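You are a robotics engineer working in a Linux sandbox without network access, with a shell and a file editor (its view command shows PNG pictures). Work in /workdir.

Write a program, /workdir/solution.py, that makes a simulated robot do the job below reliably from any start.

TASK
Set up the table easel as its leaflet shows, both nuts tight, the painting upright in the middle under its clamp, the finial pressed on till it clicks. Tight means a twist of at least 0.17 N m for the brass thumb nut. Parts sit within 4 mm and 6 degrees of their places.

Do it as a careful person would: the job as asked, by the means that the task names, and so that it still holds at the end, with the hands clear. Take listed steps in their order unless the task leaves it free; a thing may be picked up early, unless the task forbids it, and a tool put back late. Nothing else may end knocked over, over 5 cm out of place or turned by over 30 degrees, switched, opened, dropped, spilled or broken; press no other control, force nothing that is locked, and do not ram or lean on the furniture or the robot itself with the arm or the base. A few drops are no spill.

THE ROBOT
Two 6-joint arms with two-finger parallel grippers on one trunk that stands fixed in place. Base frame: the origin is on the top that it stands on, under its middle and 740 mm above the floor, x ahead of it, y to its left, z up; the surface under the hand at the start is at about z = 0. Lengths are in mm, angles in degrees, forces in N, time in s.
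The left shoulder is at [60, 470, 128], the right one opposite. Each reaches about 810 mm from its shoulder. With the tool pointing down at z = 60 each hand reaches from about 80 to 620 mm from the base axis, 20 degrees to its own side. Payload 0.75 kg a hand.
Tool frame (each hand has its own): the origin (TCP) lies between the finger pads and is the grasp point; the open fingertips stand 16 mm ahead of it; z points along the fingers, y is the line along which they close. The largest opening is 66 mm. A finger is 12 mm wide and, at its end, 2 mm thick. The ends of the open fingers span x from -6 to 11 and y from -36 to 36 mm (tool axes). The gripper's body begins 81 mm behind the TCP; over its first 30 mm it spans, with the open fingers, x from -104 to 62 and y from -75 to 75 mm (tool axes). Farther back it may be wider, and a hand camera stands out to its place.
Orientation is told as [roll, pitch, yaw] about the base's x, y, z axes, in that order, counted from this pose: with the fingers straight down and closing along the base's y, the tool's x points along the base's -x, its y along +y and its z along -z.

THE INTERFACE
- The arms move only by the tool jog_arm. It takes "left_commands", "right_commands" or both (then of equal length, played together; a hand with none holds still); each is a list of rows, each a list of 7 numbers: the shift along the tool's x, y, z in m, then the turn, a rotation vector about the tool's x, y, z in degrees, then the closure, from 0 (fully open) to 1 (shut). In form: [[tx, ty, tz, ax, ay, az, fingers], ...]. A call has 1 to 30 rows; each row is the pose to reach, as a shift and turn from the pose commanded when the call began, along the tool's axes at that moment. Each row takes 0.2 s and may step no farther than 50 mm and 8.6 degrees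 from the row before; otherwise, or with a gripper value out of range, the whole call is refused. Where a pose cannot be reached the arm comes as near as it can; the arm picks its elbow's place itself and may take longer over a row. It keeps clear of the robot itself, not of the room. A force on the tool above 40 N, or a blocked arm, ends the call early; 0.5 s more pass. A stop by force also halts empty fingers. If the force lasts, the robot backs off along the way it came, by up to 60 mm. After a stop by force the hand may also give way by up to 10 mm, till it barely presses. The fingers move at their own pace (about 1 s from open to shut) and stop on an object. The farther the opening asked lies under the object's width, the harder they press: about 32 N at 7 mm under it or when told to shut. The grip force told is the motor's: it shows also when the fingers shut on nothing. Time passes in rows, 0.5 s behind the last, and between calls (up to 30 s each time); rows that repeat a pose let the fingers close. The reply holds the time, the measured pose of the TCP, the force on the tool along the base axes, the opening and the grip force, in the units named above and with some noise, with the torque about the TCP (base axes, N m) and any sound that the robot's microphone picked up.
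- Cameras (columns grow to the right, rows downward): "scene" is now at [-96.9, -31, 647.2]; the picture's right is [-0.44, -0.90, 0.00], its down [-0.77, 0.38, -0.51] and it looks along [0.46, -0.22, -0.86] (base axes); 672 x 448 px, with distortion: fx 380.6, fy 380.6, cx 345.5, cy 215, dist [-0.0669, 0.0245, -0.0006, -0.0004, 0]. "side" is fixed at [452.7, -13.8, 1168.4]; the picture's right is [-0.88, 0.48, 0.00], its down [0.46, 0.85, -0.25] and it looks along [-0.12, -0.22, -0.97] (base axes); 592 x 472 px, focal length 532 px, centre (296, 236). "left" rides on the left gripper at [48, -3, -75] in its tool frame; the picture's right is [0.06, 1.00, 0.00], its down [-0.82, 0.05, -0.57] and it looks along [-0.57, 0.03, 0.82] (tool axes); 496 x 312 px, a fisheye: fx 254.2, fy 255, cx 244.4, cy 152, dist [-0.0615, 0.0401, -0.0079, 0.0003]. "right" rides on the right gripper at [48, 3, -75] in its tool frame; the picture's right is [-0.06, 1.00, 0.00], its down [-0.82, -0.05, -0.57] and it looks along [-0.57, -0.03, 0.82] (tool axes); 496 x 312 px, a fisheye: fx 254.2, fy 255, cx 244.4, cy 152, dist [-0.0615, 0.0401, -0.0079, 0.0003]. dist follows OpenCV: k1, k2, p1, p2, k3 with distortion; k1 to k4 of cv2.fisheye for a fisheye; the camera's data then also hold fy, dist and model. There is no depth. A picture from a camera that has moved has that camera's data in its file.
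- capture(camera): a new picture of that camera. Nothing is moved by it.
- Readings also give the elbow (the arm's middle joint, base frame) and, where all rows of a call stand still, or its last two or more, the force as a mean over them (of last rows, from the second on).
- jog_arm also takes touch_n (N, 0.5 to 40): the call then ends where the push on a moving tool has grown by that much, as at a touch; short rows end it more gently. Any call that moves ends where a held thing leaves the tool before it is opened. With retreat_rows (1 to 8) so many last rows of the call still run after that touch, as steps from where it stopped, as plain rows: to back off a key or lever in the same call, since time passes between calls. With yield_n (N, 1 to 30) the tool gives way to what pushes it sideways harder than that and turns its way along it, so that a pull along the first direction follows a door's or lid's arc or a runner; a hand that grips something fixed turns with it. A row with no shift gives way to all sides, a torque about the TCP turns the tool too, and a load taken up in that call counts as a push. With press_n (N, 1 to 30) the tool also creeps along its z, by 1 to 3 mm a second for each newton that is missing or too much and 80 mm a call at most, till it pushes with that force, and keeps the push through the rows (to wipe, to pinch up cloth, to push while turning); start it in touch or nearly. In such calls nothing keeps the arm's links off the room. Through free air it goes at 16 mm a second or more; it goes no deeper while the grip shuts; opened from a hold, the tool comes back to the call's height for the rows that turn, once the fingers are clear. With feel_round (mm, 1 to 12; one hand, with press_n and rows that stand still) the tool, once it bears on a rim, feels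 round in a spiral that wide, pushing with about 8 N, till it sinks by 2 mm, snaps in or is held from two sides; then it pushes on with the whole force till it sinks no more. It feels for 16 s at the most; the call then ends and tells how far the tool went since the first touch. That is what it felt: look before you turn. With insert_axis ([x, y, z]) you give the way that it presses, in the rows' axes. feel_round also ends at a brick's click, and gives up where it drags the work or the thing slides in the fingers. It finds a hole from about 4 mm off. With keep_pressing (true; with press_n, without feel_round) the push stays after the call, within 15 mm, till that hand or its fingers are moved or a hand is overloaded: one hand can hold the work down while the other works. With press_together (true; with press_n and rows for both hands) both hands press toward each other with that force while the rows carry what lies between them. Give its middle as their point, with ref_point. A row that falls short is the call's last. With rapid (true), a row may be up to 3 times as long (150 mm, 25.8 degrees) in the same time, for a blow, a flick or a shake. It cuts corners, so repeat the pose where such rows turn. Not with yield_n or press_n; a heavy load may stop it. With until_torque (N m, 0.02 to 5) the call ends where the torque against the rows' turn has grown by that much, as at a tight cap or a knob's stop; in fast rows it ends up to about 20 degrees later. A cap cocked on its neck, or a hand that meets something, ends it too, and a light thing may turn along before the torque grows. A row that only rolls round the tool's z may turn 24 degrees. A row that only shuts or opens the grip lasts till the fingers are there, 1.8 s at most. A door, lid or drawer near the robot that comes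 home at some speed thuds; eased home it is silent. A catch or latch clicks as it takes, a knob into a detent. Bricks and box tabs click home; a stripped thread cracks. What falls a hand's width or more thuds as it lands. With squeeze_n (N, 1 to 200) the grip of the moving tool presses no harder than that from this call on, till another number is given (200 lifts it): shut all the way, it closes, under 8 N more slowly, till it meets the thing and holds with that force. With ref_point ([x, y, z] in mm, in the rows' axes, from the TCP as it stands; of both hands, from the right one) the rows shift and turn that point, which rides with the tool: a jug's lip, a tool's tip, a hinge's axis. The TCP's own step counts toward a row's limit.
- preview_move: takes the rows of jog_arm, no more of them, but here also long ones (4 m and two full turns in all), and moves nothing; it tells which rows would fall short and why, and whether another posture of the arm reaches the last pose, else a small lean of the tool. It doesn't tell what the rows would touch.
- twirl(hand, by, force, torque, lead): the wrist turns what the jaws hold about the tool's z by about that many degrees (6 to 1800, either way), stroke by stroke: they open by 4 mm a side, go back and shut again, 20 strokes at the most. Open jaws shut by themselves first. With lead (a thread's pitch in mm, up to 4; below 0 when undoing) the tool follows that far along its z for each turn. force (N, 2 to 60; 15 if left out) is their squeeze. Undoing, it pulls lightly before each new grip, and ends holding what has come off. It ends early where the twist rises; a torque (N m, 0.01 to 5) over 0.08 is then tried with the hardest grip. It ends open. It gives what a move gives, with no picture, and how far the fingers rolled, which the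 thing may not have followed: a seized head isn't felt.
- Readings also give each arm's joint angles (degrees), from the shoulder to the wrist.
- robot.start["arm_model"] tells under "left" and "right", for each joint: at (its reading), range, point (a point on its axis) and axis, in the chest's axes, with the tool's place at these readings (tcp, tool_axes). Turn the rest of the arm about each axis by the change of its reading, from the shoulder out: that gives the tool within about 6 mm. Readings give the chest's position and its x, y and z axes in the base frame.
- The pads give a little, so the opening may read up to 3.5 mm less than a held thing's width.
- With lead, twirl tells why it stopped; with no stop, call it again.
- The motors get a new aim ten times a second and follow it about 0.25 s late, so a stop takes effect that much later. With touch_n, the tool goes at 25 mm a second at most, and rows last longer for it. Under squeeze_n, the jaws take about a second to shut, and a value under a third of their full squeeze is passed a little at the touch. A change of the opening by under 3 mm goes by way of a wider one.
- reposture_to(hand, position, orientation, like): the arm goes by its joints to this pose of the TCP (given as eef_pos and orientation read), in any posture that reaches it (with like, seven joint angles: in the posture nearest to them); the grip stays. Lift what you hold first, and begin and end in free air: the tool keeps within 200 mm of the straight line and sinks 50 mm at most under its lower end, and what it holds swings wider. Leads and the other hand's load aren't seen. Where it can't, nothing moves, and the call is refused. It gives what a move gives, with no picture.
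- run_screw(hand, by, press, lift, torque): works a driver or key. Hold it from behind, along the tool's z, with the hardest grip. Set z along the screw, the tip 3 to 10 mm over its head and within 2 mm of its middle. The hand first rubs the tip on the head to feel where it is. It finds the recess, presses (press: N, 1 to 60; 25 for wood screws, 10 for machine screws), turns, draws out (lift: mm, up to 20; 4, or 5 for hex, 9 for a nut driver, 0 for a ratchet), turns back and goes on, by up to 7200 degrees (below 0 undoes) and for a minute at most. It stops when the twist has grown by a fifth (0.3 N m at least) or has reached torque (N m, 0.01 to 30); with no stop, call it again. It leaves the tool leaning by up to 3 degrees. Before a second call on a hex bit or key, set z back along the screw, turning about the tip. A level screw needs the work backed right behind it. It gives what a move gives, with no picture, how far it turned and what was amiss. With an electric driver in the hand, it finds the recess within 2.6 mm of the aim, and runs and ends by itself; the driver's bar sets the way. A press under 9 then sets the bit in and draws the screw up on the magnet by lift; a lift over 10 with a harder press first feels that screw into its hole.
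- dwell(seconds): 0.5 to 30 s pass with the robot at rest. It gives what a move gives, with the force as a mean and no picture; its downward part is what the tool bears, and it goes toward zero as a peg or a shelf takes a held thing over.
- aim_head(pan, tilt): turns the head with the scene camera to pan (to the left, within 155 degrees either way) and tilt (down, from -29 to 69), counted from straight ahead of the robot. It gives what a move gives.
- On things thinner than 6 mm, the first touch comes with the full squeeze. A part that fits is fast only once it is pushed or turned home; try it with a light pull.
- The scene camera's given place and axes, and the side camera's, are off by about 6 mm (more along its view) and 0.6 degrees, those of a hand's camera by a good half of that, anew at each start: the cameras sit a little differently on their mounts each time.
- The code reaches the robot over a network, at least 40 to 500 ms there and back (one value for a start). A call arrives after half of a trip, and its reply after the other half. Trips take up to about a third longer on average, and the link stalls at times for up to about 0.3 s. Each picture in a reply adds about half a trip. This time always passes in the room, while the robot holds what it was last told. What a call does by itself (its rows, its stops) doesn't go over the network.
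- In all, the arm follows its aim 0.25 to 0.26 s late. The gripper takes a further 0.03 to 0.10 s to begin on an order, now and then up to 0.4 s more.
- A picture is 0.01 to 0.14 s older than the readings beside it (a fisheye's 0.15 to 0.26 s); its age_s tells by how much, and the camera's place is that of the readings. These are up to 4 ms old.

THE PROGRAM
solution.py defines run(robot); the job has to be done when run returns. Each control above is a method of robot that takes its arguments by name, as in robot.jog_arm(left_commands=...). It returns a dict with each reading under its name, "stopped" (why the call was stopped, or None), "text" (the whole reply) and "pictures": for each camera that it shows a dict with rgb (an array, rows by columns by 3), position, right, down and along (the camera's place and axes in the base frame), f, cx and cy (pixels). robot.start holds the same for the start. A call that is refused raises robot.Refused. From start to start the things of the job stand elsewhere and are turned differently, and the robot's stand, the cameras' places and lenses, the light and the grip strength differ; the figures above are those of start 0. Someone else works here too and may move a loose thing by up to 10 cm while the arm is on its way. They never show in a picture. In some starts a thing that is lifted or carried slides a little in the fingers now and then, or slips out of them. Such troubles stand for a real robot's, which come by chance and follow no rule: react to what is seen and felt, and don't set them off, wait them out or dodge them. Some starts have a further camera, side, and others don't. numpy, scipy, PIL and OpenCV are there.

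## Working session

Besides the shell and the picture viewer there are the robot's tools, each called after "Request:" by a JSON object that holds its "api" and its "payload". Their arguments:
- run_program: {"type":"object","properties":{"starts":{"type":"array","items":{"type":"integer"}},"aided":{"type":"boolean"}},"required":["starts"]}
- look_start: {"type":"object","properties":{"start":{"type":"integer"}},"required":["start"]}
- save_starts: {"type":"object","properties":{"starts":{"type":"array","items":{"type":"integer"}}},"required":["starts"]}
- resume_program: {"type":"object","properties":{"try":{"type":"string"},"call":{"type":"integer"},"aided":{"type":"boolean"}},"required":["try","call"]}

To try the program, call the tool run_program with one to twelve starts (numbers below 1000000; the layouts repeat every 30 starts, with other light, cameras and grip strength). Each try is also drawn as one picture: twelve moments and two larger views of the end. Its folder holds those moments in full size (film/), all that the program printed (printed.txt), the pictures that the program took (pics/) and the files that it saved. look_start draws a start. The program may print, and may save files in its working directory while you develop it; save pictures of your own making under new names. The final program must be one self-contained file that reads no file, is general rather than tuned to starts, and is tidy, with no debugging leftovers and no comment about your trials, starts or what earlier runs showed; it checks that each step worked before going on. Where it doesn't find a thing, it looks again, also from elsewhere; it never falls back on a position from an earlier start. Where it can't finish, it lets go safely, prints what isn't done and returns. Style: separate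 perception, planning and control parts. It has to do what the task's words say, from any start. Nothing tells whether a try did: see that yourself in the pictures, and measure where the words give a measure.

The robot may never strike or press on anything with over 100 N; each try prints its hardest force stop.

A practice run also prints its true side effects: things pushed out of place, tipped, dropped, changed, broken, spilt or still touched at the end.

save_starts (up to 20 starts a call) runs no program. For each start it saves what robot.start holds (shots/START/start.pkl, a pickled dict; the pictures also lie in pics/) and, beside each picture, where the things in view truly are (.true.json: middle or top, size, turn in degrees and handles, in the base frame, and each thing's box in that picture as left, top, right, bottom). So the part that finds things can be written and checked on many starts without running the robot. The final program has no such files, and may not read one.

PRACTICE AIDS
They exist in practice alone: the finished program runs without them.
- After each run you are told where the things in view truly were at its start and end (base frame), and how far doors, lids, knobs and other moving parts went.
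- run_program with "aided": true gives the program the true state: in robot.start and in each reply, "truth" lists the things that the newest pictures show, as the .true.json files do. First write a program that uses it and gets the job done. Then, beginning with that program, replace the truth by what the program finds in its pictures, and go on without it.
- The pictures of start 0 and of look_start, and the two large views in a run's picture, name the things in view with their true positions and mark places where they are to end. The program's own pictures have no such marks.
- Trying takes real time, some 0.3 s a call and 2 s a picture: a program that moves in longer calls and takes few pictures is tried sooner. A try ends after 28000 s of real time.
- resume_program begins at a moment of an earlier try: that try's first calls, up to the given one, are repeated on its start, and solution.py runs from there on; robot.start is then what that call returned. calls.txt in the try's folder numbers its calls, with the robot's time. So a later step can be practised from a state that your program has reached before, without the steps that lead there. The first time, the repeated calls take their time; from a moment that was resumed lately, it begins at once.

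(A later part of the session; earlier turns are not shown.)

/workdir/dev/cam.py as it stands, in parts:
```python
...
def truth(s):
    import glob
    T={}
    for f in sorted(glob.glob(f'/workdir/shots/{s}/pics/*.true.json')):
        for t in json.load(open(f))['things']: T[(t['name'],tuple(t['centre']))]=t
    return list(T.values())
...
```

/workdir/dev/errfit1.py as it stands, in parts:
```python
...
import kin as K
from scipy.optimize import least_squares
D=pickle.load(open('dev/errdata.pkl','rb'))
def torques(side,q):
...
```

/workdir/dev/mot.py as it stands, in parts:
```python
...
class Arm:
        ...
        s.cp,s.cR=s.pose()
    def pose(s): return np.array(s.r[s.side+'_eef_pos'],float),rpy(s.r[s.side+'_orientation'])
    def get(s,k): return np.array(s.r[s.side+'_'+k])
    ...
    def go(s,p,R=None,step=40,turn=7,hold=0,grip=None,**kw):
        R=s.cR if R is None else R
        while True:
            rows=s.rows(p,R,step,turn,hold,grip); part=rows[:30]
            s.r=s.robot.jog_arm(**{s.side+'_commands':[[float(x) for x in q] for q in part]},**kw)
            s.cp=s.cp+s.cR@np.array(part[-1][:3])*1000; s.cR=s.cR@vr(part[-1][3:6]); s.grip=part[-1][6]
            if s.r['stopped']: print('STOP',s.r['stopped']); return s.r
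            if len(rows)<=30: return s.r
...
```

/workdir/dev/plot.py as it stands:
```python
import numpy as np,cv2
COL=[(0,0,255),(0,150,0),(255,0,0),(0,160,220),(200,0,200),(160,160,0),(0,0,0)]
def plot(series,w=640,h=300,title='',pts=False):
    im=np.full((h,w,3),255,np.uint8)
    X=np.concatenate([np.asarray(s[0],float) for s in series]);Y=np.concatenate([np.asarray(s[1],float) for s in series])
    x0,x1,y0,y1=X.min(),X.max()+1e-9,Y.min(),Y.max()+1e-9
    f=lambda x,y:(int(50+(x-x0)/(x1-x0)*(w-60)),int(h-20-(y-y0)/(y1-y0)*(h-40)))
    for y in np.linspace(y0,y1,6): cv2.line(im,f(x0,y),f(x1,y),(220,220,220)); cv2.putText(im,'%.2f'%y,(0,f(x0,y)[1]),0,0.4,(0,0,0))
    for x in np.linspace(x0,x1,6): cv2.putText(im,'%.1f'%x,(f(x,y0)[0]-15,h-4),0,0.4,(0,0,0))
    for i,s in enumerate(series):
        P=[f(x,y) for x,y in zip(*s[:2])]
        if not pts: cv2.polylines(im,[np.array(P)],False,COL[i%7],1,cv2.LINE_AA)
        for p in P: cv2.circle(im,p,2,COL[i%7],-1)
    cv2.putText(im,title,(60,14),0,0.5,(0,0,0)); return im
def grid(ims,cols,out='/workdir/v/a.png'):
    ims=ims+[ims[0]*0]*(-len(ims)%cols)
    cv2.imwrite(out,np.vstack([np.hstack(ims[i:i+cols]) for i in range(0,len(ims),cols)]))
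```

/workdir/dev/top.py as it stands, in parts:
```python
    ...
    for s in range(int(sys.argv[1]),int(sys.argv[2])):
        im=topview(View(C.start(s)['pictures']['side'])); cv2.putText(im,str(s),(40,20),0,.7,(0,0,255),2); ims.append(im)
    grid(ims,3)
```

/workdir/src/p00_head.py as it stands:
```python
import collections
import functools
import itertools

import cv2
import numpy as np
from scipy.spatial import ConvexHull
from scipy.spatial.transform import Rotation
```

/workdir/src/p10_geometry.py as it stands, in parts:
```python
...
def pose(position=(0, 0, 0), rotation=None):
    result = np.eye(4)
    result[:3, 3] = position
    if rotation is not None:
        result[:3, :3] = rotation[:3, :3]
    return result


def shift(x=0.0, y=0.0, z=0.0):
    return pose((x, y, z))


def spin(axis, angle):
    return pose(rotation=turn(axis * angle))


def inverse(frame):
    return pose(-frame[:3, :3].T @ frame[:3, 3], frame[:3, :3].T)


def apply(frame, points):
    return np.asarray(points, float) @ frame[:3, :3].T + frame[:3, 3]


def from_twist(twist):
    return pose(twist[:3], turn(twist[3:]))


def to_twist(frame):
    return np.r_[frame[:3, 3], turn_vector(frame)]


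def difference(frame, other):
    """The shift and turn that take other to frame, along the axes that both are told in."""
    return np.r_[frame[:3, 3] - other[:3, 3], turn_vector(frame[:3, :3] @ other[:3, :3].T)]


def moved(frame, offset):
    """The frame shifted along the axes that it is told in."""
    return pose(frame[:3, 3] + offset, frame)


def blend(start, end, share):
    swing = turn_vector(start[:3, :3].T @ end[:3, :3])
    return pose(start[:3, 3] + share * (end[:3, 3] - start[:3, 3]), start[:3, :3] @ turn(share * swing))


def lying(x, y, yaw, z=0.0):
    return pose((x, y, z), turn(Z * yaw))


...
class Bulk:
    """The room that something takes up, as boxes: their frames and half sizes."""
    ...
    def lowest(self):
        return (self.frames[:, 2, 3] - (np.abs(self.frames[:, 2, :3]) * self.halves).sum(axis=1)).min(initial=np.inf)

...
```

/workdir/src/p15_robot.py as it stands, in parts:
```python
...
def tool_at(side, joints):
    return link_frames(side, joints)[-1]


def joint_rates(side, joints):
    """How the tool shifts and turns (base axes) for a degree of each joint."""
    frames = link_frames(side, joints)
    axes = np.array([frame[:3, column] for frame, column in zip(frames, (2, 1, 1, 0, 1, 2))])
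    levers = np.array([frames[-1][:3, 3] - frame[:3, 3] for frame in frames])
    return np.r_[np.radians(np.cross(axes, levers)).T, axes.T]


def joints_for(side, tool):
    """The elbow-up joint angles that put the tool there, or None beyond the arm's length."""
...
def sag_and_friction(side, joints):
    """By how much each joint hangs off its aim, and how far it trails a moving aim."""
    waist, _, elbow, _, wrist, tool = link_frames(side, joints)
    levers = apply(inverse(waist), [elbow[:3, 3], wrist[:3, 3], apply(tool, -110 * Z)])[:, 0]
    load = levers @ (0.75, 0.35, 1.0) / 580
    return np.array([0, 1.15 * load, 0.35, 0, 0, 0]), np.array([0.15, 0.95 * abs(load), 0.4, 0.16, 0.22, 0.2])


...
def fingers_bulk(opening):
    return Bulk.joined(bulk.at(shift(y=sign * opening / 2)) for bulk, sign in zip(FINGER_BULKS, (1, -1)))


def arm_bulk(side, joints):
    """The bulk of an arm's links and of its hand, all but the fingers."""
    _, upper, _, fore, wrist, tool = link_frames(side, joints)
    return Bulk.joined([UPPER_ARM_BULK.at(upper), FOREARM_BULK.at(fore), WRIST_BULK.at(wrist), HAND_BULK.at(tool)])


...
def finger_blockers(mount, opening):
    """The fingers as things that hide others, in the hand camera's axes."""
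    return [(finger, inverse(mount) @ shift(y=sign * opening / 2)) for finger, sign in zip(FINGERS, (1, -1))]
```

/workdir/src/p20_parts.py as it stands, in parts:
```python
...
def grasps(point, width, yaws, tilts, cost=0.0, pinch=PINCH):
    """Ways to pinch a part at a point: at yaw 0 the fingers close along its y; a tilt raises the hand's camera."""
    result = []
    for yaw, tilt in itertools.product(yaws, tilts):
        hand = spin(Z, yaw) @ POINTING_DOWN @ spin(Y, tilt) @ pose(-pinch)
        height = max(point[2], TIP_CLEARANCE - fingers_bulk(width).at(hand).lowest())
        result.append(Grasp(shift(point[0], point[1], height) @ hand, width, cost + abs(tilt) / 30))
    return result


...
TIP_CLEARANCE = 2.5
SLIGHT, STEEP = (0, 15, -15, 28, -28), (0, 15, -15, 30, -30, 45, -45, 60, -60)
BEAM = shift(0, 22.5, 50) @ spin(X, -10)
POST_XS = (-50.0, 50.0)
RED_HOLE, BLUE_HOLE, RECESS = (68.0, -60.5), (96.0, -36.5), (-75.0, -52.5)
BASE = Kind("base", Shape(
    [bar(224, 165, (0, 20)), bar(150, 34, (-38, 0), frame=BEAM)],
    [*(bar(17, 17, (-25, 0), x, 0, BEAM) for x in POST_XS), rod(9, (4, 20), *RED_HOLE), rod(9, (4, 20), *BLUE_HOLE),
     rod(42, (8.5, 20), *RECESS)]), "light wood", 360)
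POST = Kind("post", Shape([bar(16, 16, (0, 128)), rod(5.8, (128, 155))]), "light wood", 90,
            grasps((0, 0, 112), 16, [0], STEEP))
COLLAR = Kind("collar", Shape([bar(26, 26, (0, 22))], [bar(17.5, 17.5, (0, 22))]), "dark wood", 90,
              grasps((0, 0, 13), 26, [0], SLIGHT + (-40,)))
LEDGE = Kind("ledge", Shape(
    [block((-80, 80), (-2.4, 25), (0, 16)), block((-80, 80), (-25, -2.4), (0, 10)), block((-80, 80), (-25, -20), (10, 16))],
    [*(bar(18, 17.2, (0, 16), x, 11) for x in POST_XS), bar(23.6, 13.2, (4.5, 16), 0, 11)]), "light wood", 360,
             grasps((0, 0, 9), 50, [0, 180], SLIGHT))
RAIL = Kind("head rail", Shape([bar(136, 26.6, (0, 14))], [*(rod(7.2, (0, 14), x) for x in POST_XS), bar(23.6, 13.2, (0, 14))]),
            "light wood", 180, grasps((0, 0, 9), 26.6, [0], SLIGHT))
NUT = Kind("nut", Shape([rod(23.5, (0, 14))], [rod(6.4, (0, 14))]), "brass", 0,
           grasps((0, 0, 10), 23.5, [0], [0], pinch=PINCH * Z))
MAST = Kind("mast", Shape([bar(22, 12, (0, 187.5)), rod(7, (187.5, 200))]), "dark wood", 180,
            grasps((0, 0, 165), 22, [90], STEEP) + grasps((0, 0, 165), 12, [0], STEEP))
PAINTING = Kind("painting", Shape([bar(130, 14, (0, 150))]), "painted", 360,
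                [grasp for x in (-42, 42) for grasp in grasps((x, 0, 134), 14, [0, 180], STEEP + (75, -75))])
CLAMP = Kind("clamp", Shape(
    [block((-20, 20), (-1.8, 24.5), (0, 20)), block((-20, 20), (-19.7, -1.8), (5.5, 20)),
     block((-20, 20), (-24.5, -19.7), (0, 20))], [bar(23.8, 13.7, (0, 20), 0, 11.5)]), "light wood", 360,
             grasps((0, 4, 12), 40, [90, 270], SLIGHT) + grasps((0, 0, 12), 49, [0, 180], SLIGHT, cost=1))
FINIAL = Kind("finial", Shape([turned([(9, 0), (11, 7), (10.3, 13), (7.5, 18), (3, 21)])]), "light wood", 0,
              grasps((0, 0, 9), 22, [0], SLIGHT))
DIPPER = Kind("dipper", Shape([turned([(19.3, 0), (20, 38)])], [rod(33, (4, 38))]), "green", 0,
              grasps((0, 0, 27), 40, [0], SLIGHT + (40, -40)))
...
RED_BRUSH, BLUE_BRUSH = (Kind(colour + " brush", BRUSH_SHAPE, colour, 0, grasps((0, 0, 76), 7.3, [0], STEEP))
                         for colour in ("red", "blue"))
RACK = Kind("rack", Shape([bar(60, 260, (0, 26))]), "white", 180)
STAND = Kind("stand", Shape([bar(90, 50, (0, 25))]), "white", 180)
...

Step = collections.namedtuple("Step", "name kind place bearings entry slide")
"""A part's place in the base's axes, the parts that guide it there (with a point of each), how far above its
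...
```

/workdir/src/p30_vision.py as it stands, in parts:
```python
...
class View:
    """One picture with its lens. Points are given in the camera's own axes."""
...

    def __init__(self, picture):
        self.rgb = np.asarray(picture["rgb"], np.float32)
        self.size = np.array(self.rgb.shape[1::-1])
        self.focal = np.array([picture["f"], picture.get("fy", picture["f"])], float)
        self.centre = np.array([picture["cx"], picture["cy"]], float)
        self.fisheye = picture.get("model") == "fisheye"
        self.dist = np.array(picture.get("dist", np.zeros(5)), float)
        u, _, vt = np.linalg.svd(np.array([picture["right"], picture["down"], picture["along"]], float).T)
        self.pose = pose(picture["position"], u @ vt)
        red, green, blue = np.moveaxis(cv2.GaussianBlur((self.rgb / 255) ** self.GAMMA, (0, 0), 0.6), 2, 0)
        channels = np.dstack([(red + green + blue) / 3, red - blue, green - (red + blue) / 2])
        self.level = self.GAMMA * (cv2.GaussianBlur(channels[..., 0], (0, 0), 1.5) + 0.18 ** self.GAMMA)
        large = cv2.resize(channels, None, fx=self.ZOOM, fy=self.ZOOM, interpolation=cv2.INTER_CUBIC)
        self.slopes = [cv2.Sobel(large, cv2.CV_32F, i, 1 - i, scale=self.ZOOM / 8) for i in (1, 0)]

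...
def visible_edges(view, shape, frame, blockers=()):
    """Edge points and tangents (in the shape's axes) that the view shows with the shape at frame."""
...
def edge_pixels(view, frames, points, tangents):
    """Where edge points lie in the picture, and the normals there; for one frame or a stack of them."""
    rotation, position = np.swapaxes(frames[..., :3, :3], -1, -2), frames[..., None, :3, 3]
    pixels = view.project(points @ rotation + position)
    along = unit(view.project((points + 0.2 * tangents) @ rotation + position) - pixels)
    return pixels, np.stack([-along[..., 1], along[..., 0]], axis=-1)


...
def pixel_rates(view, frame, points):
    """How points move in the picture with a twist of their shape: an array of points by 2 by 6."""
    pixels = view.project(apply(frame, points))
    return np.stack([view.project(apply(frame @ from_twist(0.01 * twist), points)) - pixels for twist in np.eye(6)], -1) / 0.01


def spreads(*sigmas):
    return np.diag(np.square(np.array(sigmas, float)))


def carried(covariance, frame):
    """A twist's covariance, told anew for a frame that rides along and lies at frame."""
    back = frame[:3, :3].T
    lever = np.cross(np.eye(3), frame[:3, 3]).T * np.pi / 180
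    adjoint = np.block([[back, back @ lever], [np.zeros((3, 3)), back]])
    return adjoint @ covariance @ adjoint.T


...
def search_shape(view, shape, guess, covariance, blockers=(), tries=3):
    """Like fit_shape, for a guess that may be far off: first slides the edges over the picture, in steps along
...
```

```bash
cd /workdir; python3 - <<'E'
p='/workdir/src/p20_parts.py'; s=open(p).read()
s=s.replace("(0, 15, -15, 30, -30, 45, -45, 60, -60)","(0, 15, -15, 30, 45, 60)").replace("STEEP + (75, -75)","STEEP + (75,)")
a=s.index("Step = collections")
s=s[:a]+'''Step = collections.namedtuple("Step", "name kind place bearings entry gate slide")
"""A part's place in the base's axes and the parts that guide it there, each with a point where it does so.
Then three heights over that place: where it first comes level with them, where the fit gets close, and from
where it may be left to slide down by itself."""


def on_beam(name, kind, place, bearings, entry, gate=None, slide=0.0):
    bearings = [(other, apply(BEAM, point)) for other, point in bearings]
    return Step(name, kind, BEAM @ shift(*place), bearings, entry, gate or entry, slide)


def on_base(name, kind, place, entry):
    return Step(name, kind, shift(*place), [("base", np.array(place))], entry, entry, 0.0)


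HANDS = list(zip(("left", "right"), POST_XS))
POST_TOPS = [(hand + " post", (x, 0, 115)) for hand, x in HANDS]
STEPS = [
    *(on_beam(hand + " post", POST, (x, 0, -25), [("base", (x, 0, 0))], 25) for hand, x in HANDS),
    *(on_beam(hand + " collar", COLLAR, (x, 0, 0), [top], 130, 103, 45) for (hand, x), top in zip(HANDS, POST_TOPS)),
    on_beam("ledge", LEDGE, (0, -11, 22), POST_TOPS, 108, 81, 40),
    on_beam("head rail", RAIL, (0, 0, 103), POST_TOPS, 27),
    *(on_beam(hand + " nut", NUT, (x, 0, 117), [top], 13) for (hand, x), top in zip(HANDS, POST_TOPS)),
    on_beam("mast", MAST, (0, 0, 26.5), [("head rail", (0, 0, 110)), ("ledge", (0, 0, 32))], 104, 91),
    on_beam("painting", PAINTING, (0, -22.2, 32), [("ledge", (0, -22, 32))], 6),
    on_beam("clamp", CLAMP, (0, -11.5, 176.5), [("mast", (0, 0, 215))], 50, 38),
    on_beam("finial", FINIAL, (0, 0, 214), [("mast", (0, 0, 220))], 12.5),
    on_base("dipper", DIPPER, (*RECESS, 8.5), 11.5),
    on_base("red brush", RED_BRUSH, (*RED_HOLE, 4), 16),
    on_base("blue brush", BLUE_BRUSH, (*BLUE_HOLE, 4), 16)]


class Thing:
    """A part in the room, where it was last seen; place is where it belongs on the easel, once it is there."""

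    def __init__(self, kind, frame, place=None):
        self.kind, self.frame, self.place = kind, frame, place

    @property
    def bulk(self):
        return self.kind.shape.bulk.at(self.frame)
'''
open(p,'w').write(s)
p='/workdir/src/p00_head.py'; s=open(p).read(); s=s.replace("from scipy.spatial import","from scipy.optimize import least_squares\nfrom scipy.spatial import",1); open(p,'w').write(s)
p='/workdir/src/p30_vision.py'; s=open(p).read()
s=s.replace('''    def __init__(self, picture):
        self.rgb =''','''    def __init__(self, picture, place=None, doubt=np.zeros((6, 6)), blockers=()):
        """The camera's place may be known better than it is told; doubt is its covariance."""
        self.doubt, self.blockers = doubt, list(blockers)
        self.rgb =''')
s=s.replace('''self.pose = pose(picture["position"], u @ vt)''','''self.pose = pose(picture["position"], u @ vt) if place is None else place''')
s+='''

def locate(view, kind, frame, doubt, others=(), tries=3):
    """Searches for a part about a frame in the room, with the other things in the way; the fit is told in the room."""
    to_camera = inverse(view.pose)
    guess = to_camera @ frame
    blockers = view.blockers + [(other.kind.shape, to_camera @ other.frame) for other in others]
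    fit = search_shape(view, kind.shape, guess, doubt + carried(view.doubt, guess), blockers, tries)
    return fit._replace(frame=view.pose @ fit.frame)


def doubt_left(view, kind, frame, doubt, blockers, point):
    """How unsure (mm) the sideways place of a part's point would stay if the view showed the part at frame."""
    points, tangents = visible_edges(view, kind.shape, frame, blockers)
    _, normals = edge_pixels(view, frame, points, tangents)
    rates = np.einsum("ni,nij->nj", normals, pixel_rates(view, frame, points))
    left = carried(np.linalg.inv(np.linalg.inv(doubt) + 0.5 * rates.T @ rates), pose(point))
    return np.sqrt(left[0, 0] + left[1, 1])
'''
open(p,'w').write(s)
E
cat > src/p35_calib.py <<'E'
# ----------------------------------------------------------------------------
# Perception: what an arm's joint readings and its camera's mount are off by
# ----------------------------------------------------------------------------
MOUNT_DOUBT = spreads(4, 4, 7, 0.3, 0.3, 0.3)
POSE_NOISE = spreads(0.45, 0.45, 0.45, 0.1, 0.1, 0.1)


def whitener(covariance):
    return np.linalg.inv(np.linalg.cholesky(covariance))


class Calibration:
    """Fits the joints' offsets, the camera's mount and the base's place on the table to sightings of the base."""

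    def __init__(self, side, base, base_sigmas):
        self.side, self.rough_base = side, base
        self.sigmas = np.array([0.6, 0.6, 0.6, 3, 3, 3, *np.sqrt(np.diag(MOUNT_DOUBT)), *base_sigmas])
        self.state, self.covariance = np.zeros(15), spreads(*self.sigmas)
        self.sightings, self.fingers = [], None

    def unpacked(self, state):
        return state[:6], NOMINAL_MOUNT[self.side] @ from_twist(state[6:12]), self.rough_base @ lying(*state[12:])

    def base_in_camera(self, state, reading):
        offsets, mount, base = self.unpacked(state)
        return inverse(tool_at(self.side, reading + offsets) @ mount) @ base

    def expected(self, reading):
        """Where the camera should see the base at these joint readings, and the covariance of that."""
        frame = self.base_in_camera(self.state, reading)
        rates = np.array([to_twist(inverse(frame) @ self.base_in_camera(self.state + 0.01 * step, reading)) / 0.01
                          for step in np.eye(15)]).T
        return frame, rates @ self.covariance @ rates.T + carried(POSE_NOISE, frame)

    def residuals(self, state):
        parts = [state / self.sigmas]
        for reading, frame, weight in self.sightings:
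            parts.append(weight @ to_twist(inverse(frame) @ self.base_in_camera(state, reading)))
        if self.fingers:
            miss = to_twist(inverse(self.unpacked(state)[1] @ self.fingers.frame))
            parts.append(whitener(self.fingers.covariance) @ miss)
        return np.concatenate(parts)

    def add(self, view, reading, others):
        """Takes up a picture made with open fingers; tells whether the base showed in it."""
        tool = inverse(NOMINAL_MOUNT[self.side])
        fingers = search_shape(view, OPEN_FINGERS, tool, carried(MOUNT_DOUBT, tool), tries=6)
        if fingers.share > (self.fingers.share if self.fingers else 0.6):
            self.fingers = fingers
            self.solve()
        guess, doubt = self.expected(reading)
        _, mount, base = self.unpacked(self.state)
        blockers = finger_blockers(mount, FULL_OPENING)
        blockers += [(other.kind.shape, guess @ inverse(base) @ other.frame) for other in others]
        fit = search_shape(view, BASE.shape, guess, 2 * doubt + spreads(1, 1, 1, 0.3, 0.3, 0.3), blockers, tries=8)
        if fit.share < 0.62 or fit.count < 120:
            return False
        self.sightings.append((reading, fit.frame, whitener(fit.covariance + carried(POSE_NOISE, fit.frame))))
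        self.solve()
        return True

    def solve(self):
        result = least_squares(self.residuals, self.state, loss="soft_l1", f_scale=2.5, diff_step=None, xtol=1e-4)
        self.state, self.covariance = result.x, np.linalg.inv(result.jac.T @ result.jac)
E
sed -i 's/, diff_step=None//' src/p35_calib.py
cat > src/p40_plan.py <<'E'
# ----------------------------------------------------------------------------
# Planning: grasps, seats, viewpoints and routes that the arm reaches and that touch nothing
# ----------------------------------------------------------------------------
ROOM = Bulk.joined([Bulk.of([(715, 900), (-900, 900), (0, 1200)], [(-600, 900), (-900, -632), (0, 1200)],
                            [(-55, 55), (-55, 55), (0, 900)], [(-170, 60), (-110, 110), (560, 900)],
                            [(150, 700), (270, 700), (0, 85)]),
                    *(PEDESTAL_BULK.at(pose(shoulder)) for shoulder in SHOULDER.values())])
"""The two walls, the head on its pole, the other kit's corner of the table and the arms' pedestals."""
PARKED = np.array([0.0, -12, 82, 0, 106, 0])
HOVER, LOOK_BACK, PICK_PLAY, RELEASE_PLAY, ROUTE_MARGIN = 25.0, 45.0, 18.0, 11.0, 18.0

Choice = collections.namedtuple("Choice", "cost label")
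Plan = collections.namedtuple("Plan", "cost side grasp tool")
NO_CHOICE = Choice(np.inf, None)


def posture(side, tool):
    """The joint angles for a pose of the tool, if they lie within their ranges."""
    joints = joints_for(side, tool)
    if joints is not None and np.all(joints > JOINT_RANGES[:, 0]) and np.all(joints < JOINT_RANGES[:, 1]):
        return joints
    return None


def strain(joints):
    """A cost that grows toward the ends of the joints' ranges."""
    spare = np.minimum(joints - JOINT_RANGES[:, 0], JOINT_RANGES[:, 1] - joints)
    return np.sum(3 * np.exp(-spare / (8, 6, 10, 15, 7, 15))) + abs(joints[3]) / 150 + abs(joints[5]) / 400


def crowding(side, joints, opening, obstacles):
    """A cost that grows as the arm and its fingers come near things, endless where they might touch."""
    arm, fingers = arm_bulk(side, joints), fingers_bulk(opening).at(tool_at(side, joints))
    arm_gap = min(arm.gap(obstacles), arm.lowest())
    if arm_gap < 3 or fingers.lowest() < 0.5:
        return np.inf
    finger_gap = fingers.gap(obstacles)
    return np.inf if finger_gap < 0.5 else 4 * np.exp(-arm_gap / 10) + 2 * np.exp(-finger_gap / 4)


def cheapest(side, ways, opening, obstacles):
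    """The best of some ways, each given as a cost, the poses of the tool that it takes and a label."""
    reached = []
    for cost, tools, label in ways:
        postures = list(itertools.takewhile(lambda joints: joints is not None, (posture(side, tool) for tool in tools)))
        if len(postures) == len(tools):
            reached.append((cost + max(map(strain, postures)), postures, label))
    best = NO_CHOICE
    for cost, postures, label in sorted(reached, key=lambda way: way[0]):
        total = cost
        for joints in postures:
            if total < best.cost:
                total = max(total, cost + crowding(side, joints, opening, obstacles))
        if total < best.cost:
            best = Choice(total, label)
    return best


def opening_for(width, play):
    return min(width + play, FULL_OPENING)


def clear_height(kind, in_hand, up=Z):
    """How far the fingers have to rise to be clear of a part that they stood round; up is told in its axes."""
    level = pose(rotation=Rotation.align_vectors([Z], [up])[0].as_matrix())
    top = -kind.shape.bulk.at(POINTING_DOWN @ level).lowest()
    return top - fingers_bulk(0).at(level @ inverse(in_hand)).lowest() + 10


def pick_poses(thing, tool):
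    """The tool's poses for a pick: at the grasp, clear above it, and drawn back for a first look."""
    above = moved(tool, Z * clear_height(thing.kind, inverse(tool) @ thing.frame, thing.frame[2, :3]))
    return tool, above, above @ shift(z=-LOOK_BACK)


def choose_pick(side, thing, grasp, obstacles, near=None):
    """Which of the part's like turns to grasp it in; the label is the tool's pose."""
    ways = []
    for like in thing.kind.turns:
        tool = thing.frame @ like @ grasp.tool
        if tool[2, 2] < -0.2:
            swing = 0.0 if near is None else np.linalg.norm(difference(tool, near)[3:]) / 60
            ways.append((swing, pick_poses(thing, tool), tool))
    return cheapest(side, ways, opening_for(grasp.width, PICK_PLAY), obstacles)


def choose_seating(side, step, seat, in_hand, width, obstacles, near=None):
    """In which of its like turns to put the part on, and how high to let go; the label holds the two."""
    ways, hand = [], inverse(in_hand)
    clear = max(step.entry + HOVER, clear_height(step.kind, in_hand))
    for like, release in itertools.product(step.kind.turns, np.arange(0, step.slide + 1, 5)):
        tools = [seat @ shift(z=height) @ like @ hand for height in (release, (release + clear) / 2, clear)]
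        swing = 0.0 if near is None else np.linalg.norm(difference(tools[-1], near)[3:]) / 30
        ways.append((swing + release / 20, tools, (like, release)))
    return cheapest(side, ways, opening_for(width, RELEASE_PLAY), obstacles)


def plan_transfer(side, thing, step, seat, obstacles, near=None):
    """The best grasp that serves both to pick the part and to put it on its seat."""
    best = Plan(np.inf, side, None, None)
    for grasp in sorted(thing.kind.grasps, key=lambda grasp: grasp.cost):
        if grasp.cost >= best.cost:
            break
        pick = choose_pick(side, thing, grasp, obstacles, near)
        if grasp.cost + pick.cost < best.cost:
            seating = choose_seating(side, step, seat, inverse(grasp.tool), grasp.width, obstacles)
            if grasp.cost + pick.cost + seating.cost < best.cost:
                best = Plan(grasp.cost + pick.cost + seating.cost, side, grasp, pick.label)
    return best


def seat_for(step, easel):
    """Where the part has to go, as the parts that guide it really stand."""
    corners = 10.0 * np.array(list(itertools.product((-1, 1), repeat=3)))
    meant = np.concatenate([point + corners for _, point in step.bearings])
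    found = np.concatenate([apply(easel[name].frame @ inverse(easel[name].place), point + corners)
                            for name, point in step.bearings])
    rotation = Rotation.align_vectors(found - found.mean(axis=0), meant - meant.mean(axis=0))[0].as_matrix()
    return pose(found.mean(axis=0) - rotation @ meant.mean(axis=0), rotation) @ step.place


def viewpoints(side, target, obstacles, distances=(270, 330)):
    """Postures from which the hand's camera sees a point from above, beyond the fingers."""
    sight = np.array([-np.sin(np.radians(18)), 0, np.cos(np.radians(18))])
    result = []
    for yaw, roll, tilt in itertools.product(range(0, 360, 30), (-25, 0, 25), (-20, 0, 25, 50)):
        rotation = (spin(Z, yaw) @ spin(X, roll) @ POINTING_DOWN @ spin(Y, tilt))[:3, :3]
        for distance in distances:
            position = target - rotation @ (NOMINAL_MOUNT[side][:3, 3] + distance * sight)
            joints = posture(side, pose(position, rotation))
            if (rotation @ sight)[2] < -0.7 and joints is not None and strain(joints) < 2.2:
                if route_gap(side, joints, fingers_bulk(FULL_OPENING), obstacles) > 35:
                    result.append(joints)
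                    break
    return result


def route_gap(side, joints, load, obstacles):
    """The room round the arm and its load (the fingers and what they hold, in the tool's axes)."""
    bulk = Bulk.joined([arm_bulk(side, joints), load.at(tool_at(side, joints))])
    return min(bulk.gap(obstacles), bulk.lowest())


def sweep(side, start, end):
    """About how far (mm) the hand's outer parts go between two postures."""
    step = np.abs(joint_rates(side, (start + end) / 2) @ (end - start))
    return np.linalg.norm(step[:3]) + 2.6 * np.linalg.norm(step[3:])


def plan_route(side, start, goal, load, obstacles):
    """Postures from start to goal, to be joined in the joints; None if no way is found."""
    ends = [(joints, route_gap(side, joints, load, obstacles)) for joints in (start, goal)]

    def is_free(joints):
        needed = min(ROUTE_MARGIN, *(gap - 1.5 + 0.12 * sweep(side, end, joints) for end, gap in ends))
        return route_gap(side, joints, load, obstacles) > needed

    def is_open(a, b):
        count = int(sweep(side, a, b) / 16) + 2
        shares = sorted(np.arange(1, count) / count, key=lambda share: (round(share * count) % 4, abs(share - 0.5)))
        return all(is_free(a + share * (b - a)) for share in shares)

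    if is_open(start, goal):
        return [start, goal]
    routes = [[[start]], [[goal]]]
    for via in detours(side, start, goal):
        if is_free(via):
            joined = [next((route + [via] for route in half[:4] if is_open(route[-1], via)), None) for half in routes]
            if all(joined):
                return joined[0] + joined[1][-2::-1]
            for half, route in zip(routes, joined):
                if route:
                    half.insert(1, route)
    return None


def detours(side, start, goal):
    """Postures to go by: first those raised over the two ends and between them, then others at random."""
    for rise, share in itertools.product((50, 110, 180), (0.5, 0, 1)):
        joints = posture(side, moved(tool_at(side, start + share * (goal - start)), Z * rise))
        if joints is not None:
            yield joints
    chance = np.random.default_rng(0)
    for count in range(250):
        joints = start + chance.uniform() * (goal - start) + (0, -8, -8, 0, 0, 0)
        joints = joints + chance.normal(size=6) * (12, 14, 14, 8, 16, 12) * (0.6 + count / 150)
        yield np.clip(joints, *JOINT_RANGES.T)
E
cat > src/p50_arm.py <<'E'
# ----------------------------------------------------------------------------
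# Control: one arm, led in joint space against its sag and friction
# ----------------------------------------------------------------------------
class Setback(Exception):
    """Something didn't go as planned; the step may be tried anew."""


class Interrupted(Setback):
    """A move was ended by the robot itself: a force, a block, or a held thing that left the fingers."""


class Arm:
    """Joint angles and poses are the true ones here: the readings with the calibrated offsets added."""

    ROWS_PER_CALL = 30

    def __init__(self, robot, side):
        self.robot, self.side = robot, side
        self.offsets, self.mount, self.is_calibrated = np.zeros(6), NOMINAL_MOUNT[side], False
        self.trim = np.zeros((2, 6))
        self.closure, self.heard = 0.0, ""
        self.held = self.in_hand = None
        self.read(robot.start)
        self.lose_aim()

    @property
    def joints(self):
        return self.reading + self.offsets

    @property
    def tool(self):
        return tool_at(self.side, self.joints)

    @property
    def load(self):
        """The bulk of the fingers and of what they hold, in the tool's axes."""
        held = [self.held.kind.shape.bulk.at(self.in_hand)] if self.held else []
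        return Bulk.joined([fingers_bulk(self.opening), *held])

    @property
    def bulk(self):
        return Bulk.joined([arm_bulk(self.side, self.joints), self.load.at(self.tool)])

    def read(self, reply):
        """Takes up a reply; the joint angles are sharpened with the finer readings of the tool's pose."""
        self.reply = reply
        self.heard += reply["text"]
        angles = np.delete(reply[self.side + "_joint angles"], 2) * JOINT_SIGNS[self.side]
        rotation = Rotation.from_euler("xyz", reply[self.side + "_orientation"], degrees=True).as_matrix()
        told = pose(reply[self.side + "_eef_pos"], rotation @ POINTING_DOWN[:3, :3])
        rates = joint_rates(self.side, angles)
        miss = difference(told, tool_at(self.side, angles))
        self.reading = angles + np.linalg.solve(rates.T @ rates + 1.5 * np.eye(6), rates.T @ miss)
        self.opening = float(reply[self.side + "_opening"])
        if self.held:
            self.held.frame = self.tool @ self.in_hand

    def lose_aim(self):
        """Notes that the pose which the robot counts as commanded is known only roughly."""
        self.aim, self.knows_aim = tool_at(self.side, self.reading), False

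    def regain_aim(self):
        """In free air, tells the robot anew to stand where it stands."""
        if not self.knows_aim:
            aim = self.aim_for(self.joints, np.zeros(6))
            angles = Rotation.from_matrix(aim[:3, :3] @ POINTING_DOWN[:3, :3].T).as_euler("xyz", degrees=True)
            like = np.insert(self.reading * JOINT_SIGNS[self.side], 2, 0)
            self.read(self.robot.reposture_to(hand=self.side, position=aim[:3, 3].tolist(),
                                              orientation=angles.tolist(), like=like.tolist()))
            self.aim, self.knows_aim = aim, True

    def jog(self, aims, **options):
        """Plays poses as the robot reckons them."""
        for first in range(0, len(aims), self.ROWS_PER_CALL):
            part = aims[first:first + self.ROWS_PER_CALL]
            twists = [to_twist(inverse(self.aim) @ aim) for aim in part]
            rows = [[*map(float, twist[:3] / 1000), *map(float, twist[3:]), self.closure] for twist in twists]
            self.read(self.robot.jog_arm(**{self.side + "_commands": rows}, **options))
            self.aim = part[-1]
            if self.reply["stopped"]:
                self.lose_aim()
                raise Interrupted(self.reply["stopped"])

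    def aim_for(self, joints, heading):
        sag, friction = sag_and_friction(self.side, joints)
        trim = self.trim[0] * (1 - heading) / 2 + self.trim[1] * (1 + heading) / 2
        return tool_at(self.side, joints - self.offsets - sag + friction * heading + trim)

    def follow(self, path, is_free=True):
        """Leads the joints through the path, a row for each; in free air it learns from where they end."""
        heading, aims = np.zeros(6), []
        for before, joints in zip([self.joints, *path], path):
            heading = np.clip(heading + (joints - before) / 0.12, -1, 1)
            aims.append(self.aim_for(joints, heading))
        aims.append(self.aim_for(path[-1], 0.4 * heading))
        self.jog(within_row_limits(self.aim, aims))
        if is_free and self.knows_aim:
            miss = np.clip(path[-1] - self.joints, -0.5, 0.5)
            self.trim += 0.5 * miss * np.array([np.maximum(-heading, 0.3), np.maximum(heading, 0.3)])

    def move(self, *tools, pace=12.0, is_free=True):
        """Goes through the poses on straight lines, by pace mm a row."""
        path = []
        for start, end in zip([self.tool, *tools], tools):
            step = difference(end, start)
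            count = int(max(np.linalg.norm(step[:3]), 4 * np.linalg.norm(step[3:])) / pace) + 1
            path += [joints_for(self.side, blend(start, end, (i + 1) / count)) for i in range(count)]
        if any(joints is None for joints in path):
            raise Setback("a move leads out of reach")
        self.follow(path, is_free)

    def travel(self, route, pace=40.0):
        """Goes through postures, starting and ending gently."""
        marks = np.r_[0, np.cumsum([sweep(self.side, a, b) + 1e-3 for a, b in zip(route, route[1:])])]
        count = int(marks[-1] / pace) + 3
        speeds = np.minimum(np.minimum(np.arange(count), np.arange(count)[::-1]) + 1, 3)
        stations = np.union1d(marks[-1] * np.cumsum(speeds)[:-1] / speeds.sum(), marks[1:])
        self.follow(list(np.array([np.interp(stations, marks, joint) for joint in np.transpose(route)]).T))

    def miss(self, frame, in_hand=np.eye(4)):
        """By how much something that rides in the hand is off a frame, along that frame's axes."""
        return to_twist(inverse(frame) @ self.tool @ in_hand)

    def settle(self, frame, in_hand=np.eye(4), tolerance=0.4, pace=12.0):
        """Brings something that rides in the hand to a frame, closely so across that frame's z."""
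        for _ in range(6):
            self.move(frame @ inverse(in_hand), pace=pace)
            miss = self.miss(frame, in_hand)
            if np.hypot(*miss[:2]) < tolerance and abs(miss[2]) < 1 + tolerance:
                break

    def open_to(self, opening):
        self.closure = float(np.clip(1 - opening / FULL_OPENING, 0, 1))
        self.jog([self.aim] * 2)

    def look(self):
        view = View(self.robot.capture(camera=self.side)["pictures"][self.side], self.tool @ self.mount, POSE_NOISE * 2,
                    finger_blockers(self.mount, self.opening))
        self.last_view = view
        return view


def within_row_limits(start, aims):
    """The poses, with others put between where a step is more than a row may take."""
    result = []
    for before, aim in zip([start, *aims], aims):
        step = difference(aim, before)
        count = int(max(np.linalg.norm(step[:3]) / 46, np.linalg.norm(step[3:]) / 8)) + 1
        result += [blend(before, aim, (i + 1) / count) for i in range(count)]
    return result
E
cat > dev/t_plan.py <<'E'
import sys,time; sys.path.insert(0,'/workdir/dev')
from lib import *
from truth import things_from_truth
for s in map(int,sys.argv[1:]) if len(sys.argv)>1 else range(30):
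    things=things_from_truth(C.truth(s)); base=[t for t in things if t.kind is BASE][0]; base.place=np.eye(4); easel={'base':base}; out=[]; t0=time.time()
    for st in STEPS:
        seat=seat_for(st,easel); best=None
        for th in [t for t in things if t.kind is st.kind and t.place is None]:
            obs=Bulk.joined([ROOM]+[t.bulk for t in things if t is not th])
            for side in SIDES:
                p=plan_transfer(side,th,st,seat,obs)
                if best is None or p.cost<best[0].cost: best=(p,th,obs)
                if p.cost<5: break
        if best is None: out.append('?'); th=Thing(st.kind,seat); things.append(th)
        else:
            p,th,obs=best
            if p.grasp is None: out.append('%s:NONE'%st.kind.name[:3])
            else:
                like,rel=choose_seating(p.side,st,seat,inverse(p.grasp.tool),p.grasp.width,obs).label
                g=p.grasp.tool; tilt=np.degrees(np.arctan2(g[2,0],-g[2,2]))
                out.append('%s%s:%.1f/%d%s'%(st.kind.name[:3],'(L)'*(p.side=='left'),p.cost,round(tilt),'+%d'%rel if rel else ''))
        th.frame,th.place=seat,st.place; easel[st.name]=th
    print(s,' '.join(out),'%.0fs'%(time.time()-t0),flush=True)
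E
cat > dev/truth.py <<'E'
from lib import *
NAMES={'easel base':BASE,'easel post':POST,'square collar':COLLAR,'canvas ledge':LEDGE,'head rail':RAIL,'easel mast':MAST,'tulip painting':PAINTING,'canvas clamp':CLAMP,'water dipper':DIPPER,'short round brush':RED_BRUSH,'brass thumb nut':NUT,'wooden finial':FINIAL}
def things_from_truth(T):
    out=[]
    for t in T:
        if t['name'] not in NAMES: continue
        k=NAMES[t['name']]; fr=lying(t['centre'][0],t['centre'][1],t['yaw'],t['foot_top_z'][0])
        if not any(o.kind is k and np.linalg.norm(o.frame[:3,3]-fr[:3,3])<5 for o in out): out.append(Thing(k,fr))
    m=[t for t in out if t.kind is MAST]
    if m:
        rack=m[0].frame@shift(0,-99.3,-6); out.append(Thing(RACK,rack))
        for t in out:
            if t.kind is RED_BRUSH and apply(inverse(rack),t.frame[:3,3])[1]>-83: t.kind=BLUE_BRUSH
    for t in [t for t in out if t.kind is PAINTING]: out.append(Thing(STAND,t.frame@shift(z=-8)))
    return out
E
python3 dev/t_plan.py 0 1 2
```

```text
0 pos:1.2/-15 pos:1.2/-15 col:5.1/-40+10 col:6.0/-28+45 led:3.2/0+40 hea:1.2/-15 nut:1.7/0 nut:4.2/0 mas:3.0/30 pai:1.5/-15 cla:8.6/28 fin:1.9/15 dip:1.9/15 red:4.4/30 blu:2.3/15 3s
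1 pos:1.0/-15 pos:1.2/-15 col:4.5/-40+10 col:6.7/-15+45 led:3.0/0+40 hea:0.5/0 nut:1.5/0 nut:NONE mas:2.1/-15 pai:1.5/-15 cla:NONE fin:2.1/15 dip:1.6/15 red:4.3/30 blu:4.5/45 3s
2 pos:1.0/-15 pos:1.2/-15 col:5.3/0+45 col:4.8/0+45 led:3.3/0+40 hea:1.0/0 nut:1.6/0 nut:5.0/0 mas:2.5/-15 pai:2.3/30 cla:6.1/28 fin:1.7/-15 dip:1.7/15 red:4.3/30 blu:2.5/15 4s
```

```bash
cd /workdir; python3 - <<'E'
p='/workdir/src/p20_parts.py'; s=open(p).read()
s=s.replace("grasps((0, 4, 12), 40, [90, 270], SLIGHT)","grasps((0, 9, 14), 40, [90, 270], SLIGHT)")
s=s.replace("cost + abs(tilt) / 30)","cost + max(tilt / 35, -tilt / 18))")
open(p,'w').write(s)
p='/workdir/src/p40_plan.py'; s=open(p).read()
s=s.replace("swing + release / 20","swing + release / 7")
open(p,'w').write(s)
E
timeout 560 python3 dev/t_plan.py
```

```text
0 pos:1.5/-15 pos:1.5/-15 col:6.8/-40+5 col:8.4/-28+15 led:6.6/0+30 hea:1.5/-15 nut:1.7/0 nut:4.2/0 mas:2.9/30 pai:1.9/-15 cla:NONE fin:1.8/15 dip:1.8/15 red:4.2/30 blu:2.2/15 3s
1 pos:1.3/-15 pos:1.5/-15 col:6.2/-40+5 col:11.1/15+45 led:6.4/0+30 hea:0.5/0 nut:1.5/0 nut:NONE mas:2.4/-15 pai:1.9/-15 cla:NONE fin:2.1/15 dip:1.6/15 red:4.1/30 blu:4.3/45 2s
2 pos:1.3/-15 pos:1.5/-15 col:7.2/-40+5 col:8.9/-28+15 led:6.6/0+30 hea:1.0/0 nut:1.6/0 nut:5.0/0 mas:2.5/30 pai:2.2/30 cla:6.9/28 fin:1.7/15 dip:1.6/15 red:4.2/30 blu:2.4/15 3s
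3 pos:1.6/-15 pos:1.5/-15 col:6.5/-40+5 col:9.1/-28+15 led:7.2/0+30 hea:0.5/0 nut:2.0/0 nut:NONE mas:4.5/30 pai:2.9/30 cla:4.7/28 fin:2.4/15 dip:1.8/15 red:3.1/15 blu:2.0/30 2s
4 pos:1.4/-15 pos:1.5/-15 col:6.9/-40+5 col:9.0/-28+15 led:NONE hea:0.8/0 nut:1.7/0 nut:NONE mas:3.5/30 pai:3.1/30 cla:6.9/-28 fin:2.6/28 dip:1.9/15 red:3.2/0 blu:2.1/15 3s
5 pos:1.4/-15 pos:1.5/-15 col:6.7/-40+5 col:6.7/-40+5 led:6.6/0+30 hea:0.4/0 nut:3.9/0 nut:NONE mas:2.6/-15 pai:2.4/30 cla:NONE fin:2.0/15 dip:1.9/15 red:4.2/30 blu:2.9/30 3s
6 pos:1.3/-15 pos:1.5/-15 col:6.2/-40+5 col:7.9/-28+15 led:6.5/0+30 hea:0.8/0 nut:2.6/0 nut:NONE mas:2.9/30 pai:2.8/30 cla:NONE fin:1.9/15 dip:1.7/15 red:2.8/0 blu:2.2/15 3s
7 pos:1.7/-15 pos:1.0/0 col:6.1/-40+5 col:7.2/-40+5 led:6.5/0+30 hea:1.4/-15 nut:3.9/0 nut:NONE mas:3.0/30 pai:3.1/30 cla:5.4/-28 fin:2.2/15 dip:1.6/15 red:3.7/15 blu:2.2/30 3s
8 pos:1.3/-15 pos:1.4/-15 col:7.4/-40+5 col:7.5/-28+15 led:13.4/28+40 hea:0.5/0 nut:2.3/0 nut:NONE mas:4.0/30 pai:5.0/75 cla:3.4/-28 fin:2.1/15 dip:1.7/15 red:2.9/15 blu:2.1/30 3s
9 pos:1.8/-15 pos:1.0/0 col:6.1/-40+5 col:6.6/-40+5 led:6.4/0+30 hea:0.6/0 nut:2.3/0 nut:NONE mas:3.6/30 pai:6.1/30 cla:4.8/28 fin:2.4/-15 dip:1.6/15 red:3.0/15 blu:2.1/30 3s
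10 pos:2.4/0 pos:2.2/0 col:6.6/-40+5 col:11.3/-15+45 led:NONE hea:1.4/-15 nut:2.6/0 nut:2.4/0 mas:2.9/45 pai(L):3.8/60 cla:NONE fin:2.3/28 dip:1.6/15 red:3.4/45 blu:2.2/30 3s
11 pos:1.4/-15 pos:1.5/-15 col:6.3/-40+5 col:8.2/-40+5 led:6.5/0+30 hea:1.4/-15 nut:2.1/0 nut:NONE mas:2.8/30 pai:3.4/30 cla:NONE fin:1.9/15 dip:1.8/15 red:4.1/30 blu:2.2/15 4s
12 pos:1.5/-15 pos:1.5/-15 col:7.3/-40+5 col:9.0/0+45 led:8.7/0+30 hea:0.4/0 nut:NONE nut:NONE mas:2.5/30 pai:2.7/45 cla:6.3/28 fin:2.4/-15 dip:1.8/15 red:3.3/15 blu:2.4/15 3s
13 pos:1.9/0 pos:1.9/0 col(L):6.6/-40+5 col:NONE led:9.0/-15+40 hea:1.8/-15 nut:2.0/0 nut:NONE mas:2.5/30 pai:1.8/-15 cla:NONE fin:1.7/15 dip:1.5/15 red:2.6/45 blu:2.7/30 2s
14 pos:1.5/0 pos:1.7/-15 col(L):6.4/-40+5 col:6.7/-40+5 led:6.5/0+30 hea:0.7/0 nut:1.7/0 nut:1.6/0 mas:2.5/30 pai(L):3.9/45 cla:NONE fin:1.7/15 dip:1.7/15 red:2.6/45 blu:2.7/30 4s
15 pos:1.7/-15 pos:1.6/-15 col:6.5/-40+5 col:6.8/-40+5 led:6.5/0+30 hea:0.6/0 nut:4.0/0 nut:NONE mas:2.5/30 pai:1.8/-15 cla:5.3/28 fin:1.8/15 dip:1.8/15 red:3.5/30 blu:2.7/15 3s
16 pos:1.7/0 pos:1.8/-15 col:7.4/-40+5 col:12.3/28+40 led:6.7/0+30 hea:1.6/-15 nut:1.8/0 nut:NONE mas:2.4/30 pai:3.3/45 cla:NONE fin:1.9/15 dip:1.6/15 red:2.7/45 blu:2.7/30 3s
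17 pos:2.0/0 pos:2.6/-15 col:6.0/-40+5 col:6.7/-40+5 led:NONE hea:1.0/0 nut:1.7/0 nut:NONE mas:2.5/30 pai:4.3/30 cla:8.3/28 fin:2.0/15 dip:1.5/15 red:3.4/45 blu:3.0/30 3s
18 pos:1.6/-15 pos:1.5/-15 col:6.0/-40+5 col:6.3/-40+5 led:6.4/0+30 hea:0.5/0 nut:3.0/0 nut:NONE mas:3.0/30 pai(L):5.3/75 cla:NONE fin:2.2/15 dip:1.8/15 red:2.5/15 blu:2.1/15 3s
19 pos:1.3/-15 pos:1.4/-15 col:6.3/-40+5 col:7.4/-40+5 led:6.4/0+30 hea:0.5/0 nut:NONE nut:NONE mas:2.7/30 pai(L):6.3/75 cla:3.8/-28 fin:2.2/28 dip:1.5/15 red:2.7/0 blu:2.3/15 3s
20 pos:1.4/-15 pos:1.5/-15 col:6.5/-40+5 col:6.5/-40+5 led:NONE hea:0.6/0 nut:1.9/0 nut:NONE mas:2.7/30 pai:3.2/30 cla:3.8/-28 fin:2.3/-15 dip:1.8/15 red:2.2/15 blu:2.3/15 3s
21 pos:1.4/-15 pos:1.6/-15 col:6.5/-40+5 col:7.9/-28+15 led:6.4/0+30 hea:0.5/0 nut:2.0/0 nut:NONE mas:2.4/30 pai:2.9/30 cla:3.8/-28 fin:1.6/0 dip:1.5/15 red:3.4/30 blu:4.2/45 4s
22 pos:1.2/-15 pos:1.4/-15 col:6.9/-40+5 col:7.3/-40+5 led:6.5/0+30 hea:1.5/-15 nut:2.1/0 nut:NONE mas:3.6/45 pai:3.0/45 cla:5.1/-28 fin:2.6/-15 dip:1.9/15 red:2.8/0 blu:2.0/15 3s
23 pos:1.9/0 pos:2.0/0 col(L):6.6/-40+5 col:6.5/-40+5 led:7.3/0+30 hea:0.8/0 nut:1.6/0 nut:NONE mas:2.6/30 pai:2.9/45 cla:NONE fin:1.7/15 dip:1.6/15 red:2.8/45 blu:2.7/30 3s
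24 pos:2.1/0 pos:2.7/-15 col(L):6.9/-40+5 col:7.4/-40+5 led:8.8/-15+40 hea:1.9/0 nut:2.0/0 nut:NONE mas:3.5/30 pai:4.2/60 cla:NONE fin:2.5/-15 dip:1.6/15 red:3.0/45 blu:2.4/30 3s
25 pos:1.3/-15 pos:1.5/-15 col:7.8/-28+15 col:7.1/-40+5 led:NONE hea:0.5/0 nut:1.5/0 nut:NONE mas:2.6/30 pai:2.5/30 cla:3.7/-15 fin:1.8/15 dip:1.5/15 red:2.5/15 blu:2.5/15 3s
26 pos:1.3/-15 pos:1.4/-15 col:6.0/-40+5 col:6.4/-40+5 led:6.6/0+30 hea:0.7/0 nut:NONE nut:NONE mas:3.8/45 pai:3.3/30 cla:NONE fin:2.5/-15 dip:1.7/15 red:2.7/0 blu:2.1/30 3s
27 pos:1.4/-15 pos:1.5/-15 col:6.6/-40+5 col:6.6/-40+5 led:6.5/0+30 hea:0.6/0 nut:1.6/0 nut:NONE mas:3.1/-15 pai(L):6.7/60 cla:NONE fin:2.3/15 dip:1.6/15 red:5.2/45 blu:2.1/15 3s
28 pos:1.6/0 pos:1.8/-15 col:6.3/-40+5 col:8.4/-28+15 led:8.7/-15+40 hea:1.8/-15 nut:1.7/0 nut:NONE mas:2.4/30 pai(L):3.8/45 cla:NONE fin:2.3/15 dip:1.6/15 red:2.6/45 blu:2.8/30 3s
29 pos:1.9/0 pos:1.6/0 col:6.0/-40+5 col:6.9/-40+5 led:9.9/0+30 hea:1.5/-15 nut:1.5/0 nut:5.2/0 mas:2.8/30 pai(L):4.0/45 cla:NONE fin:1.8/15 dip:1.5/15 red:3.4/45 blu:2.4/30 4s
```

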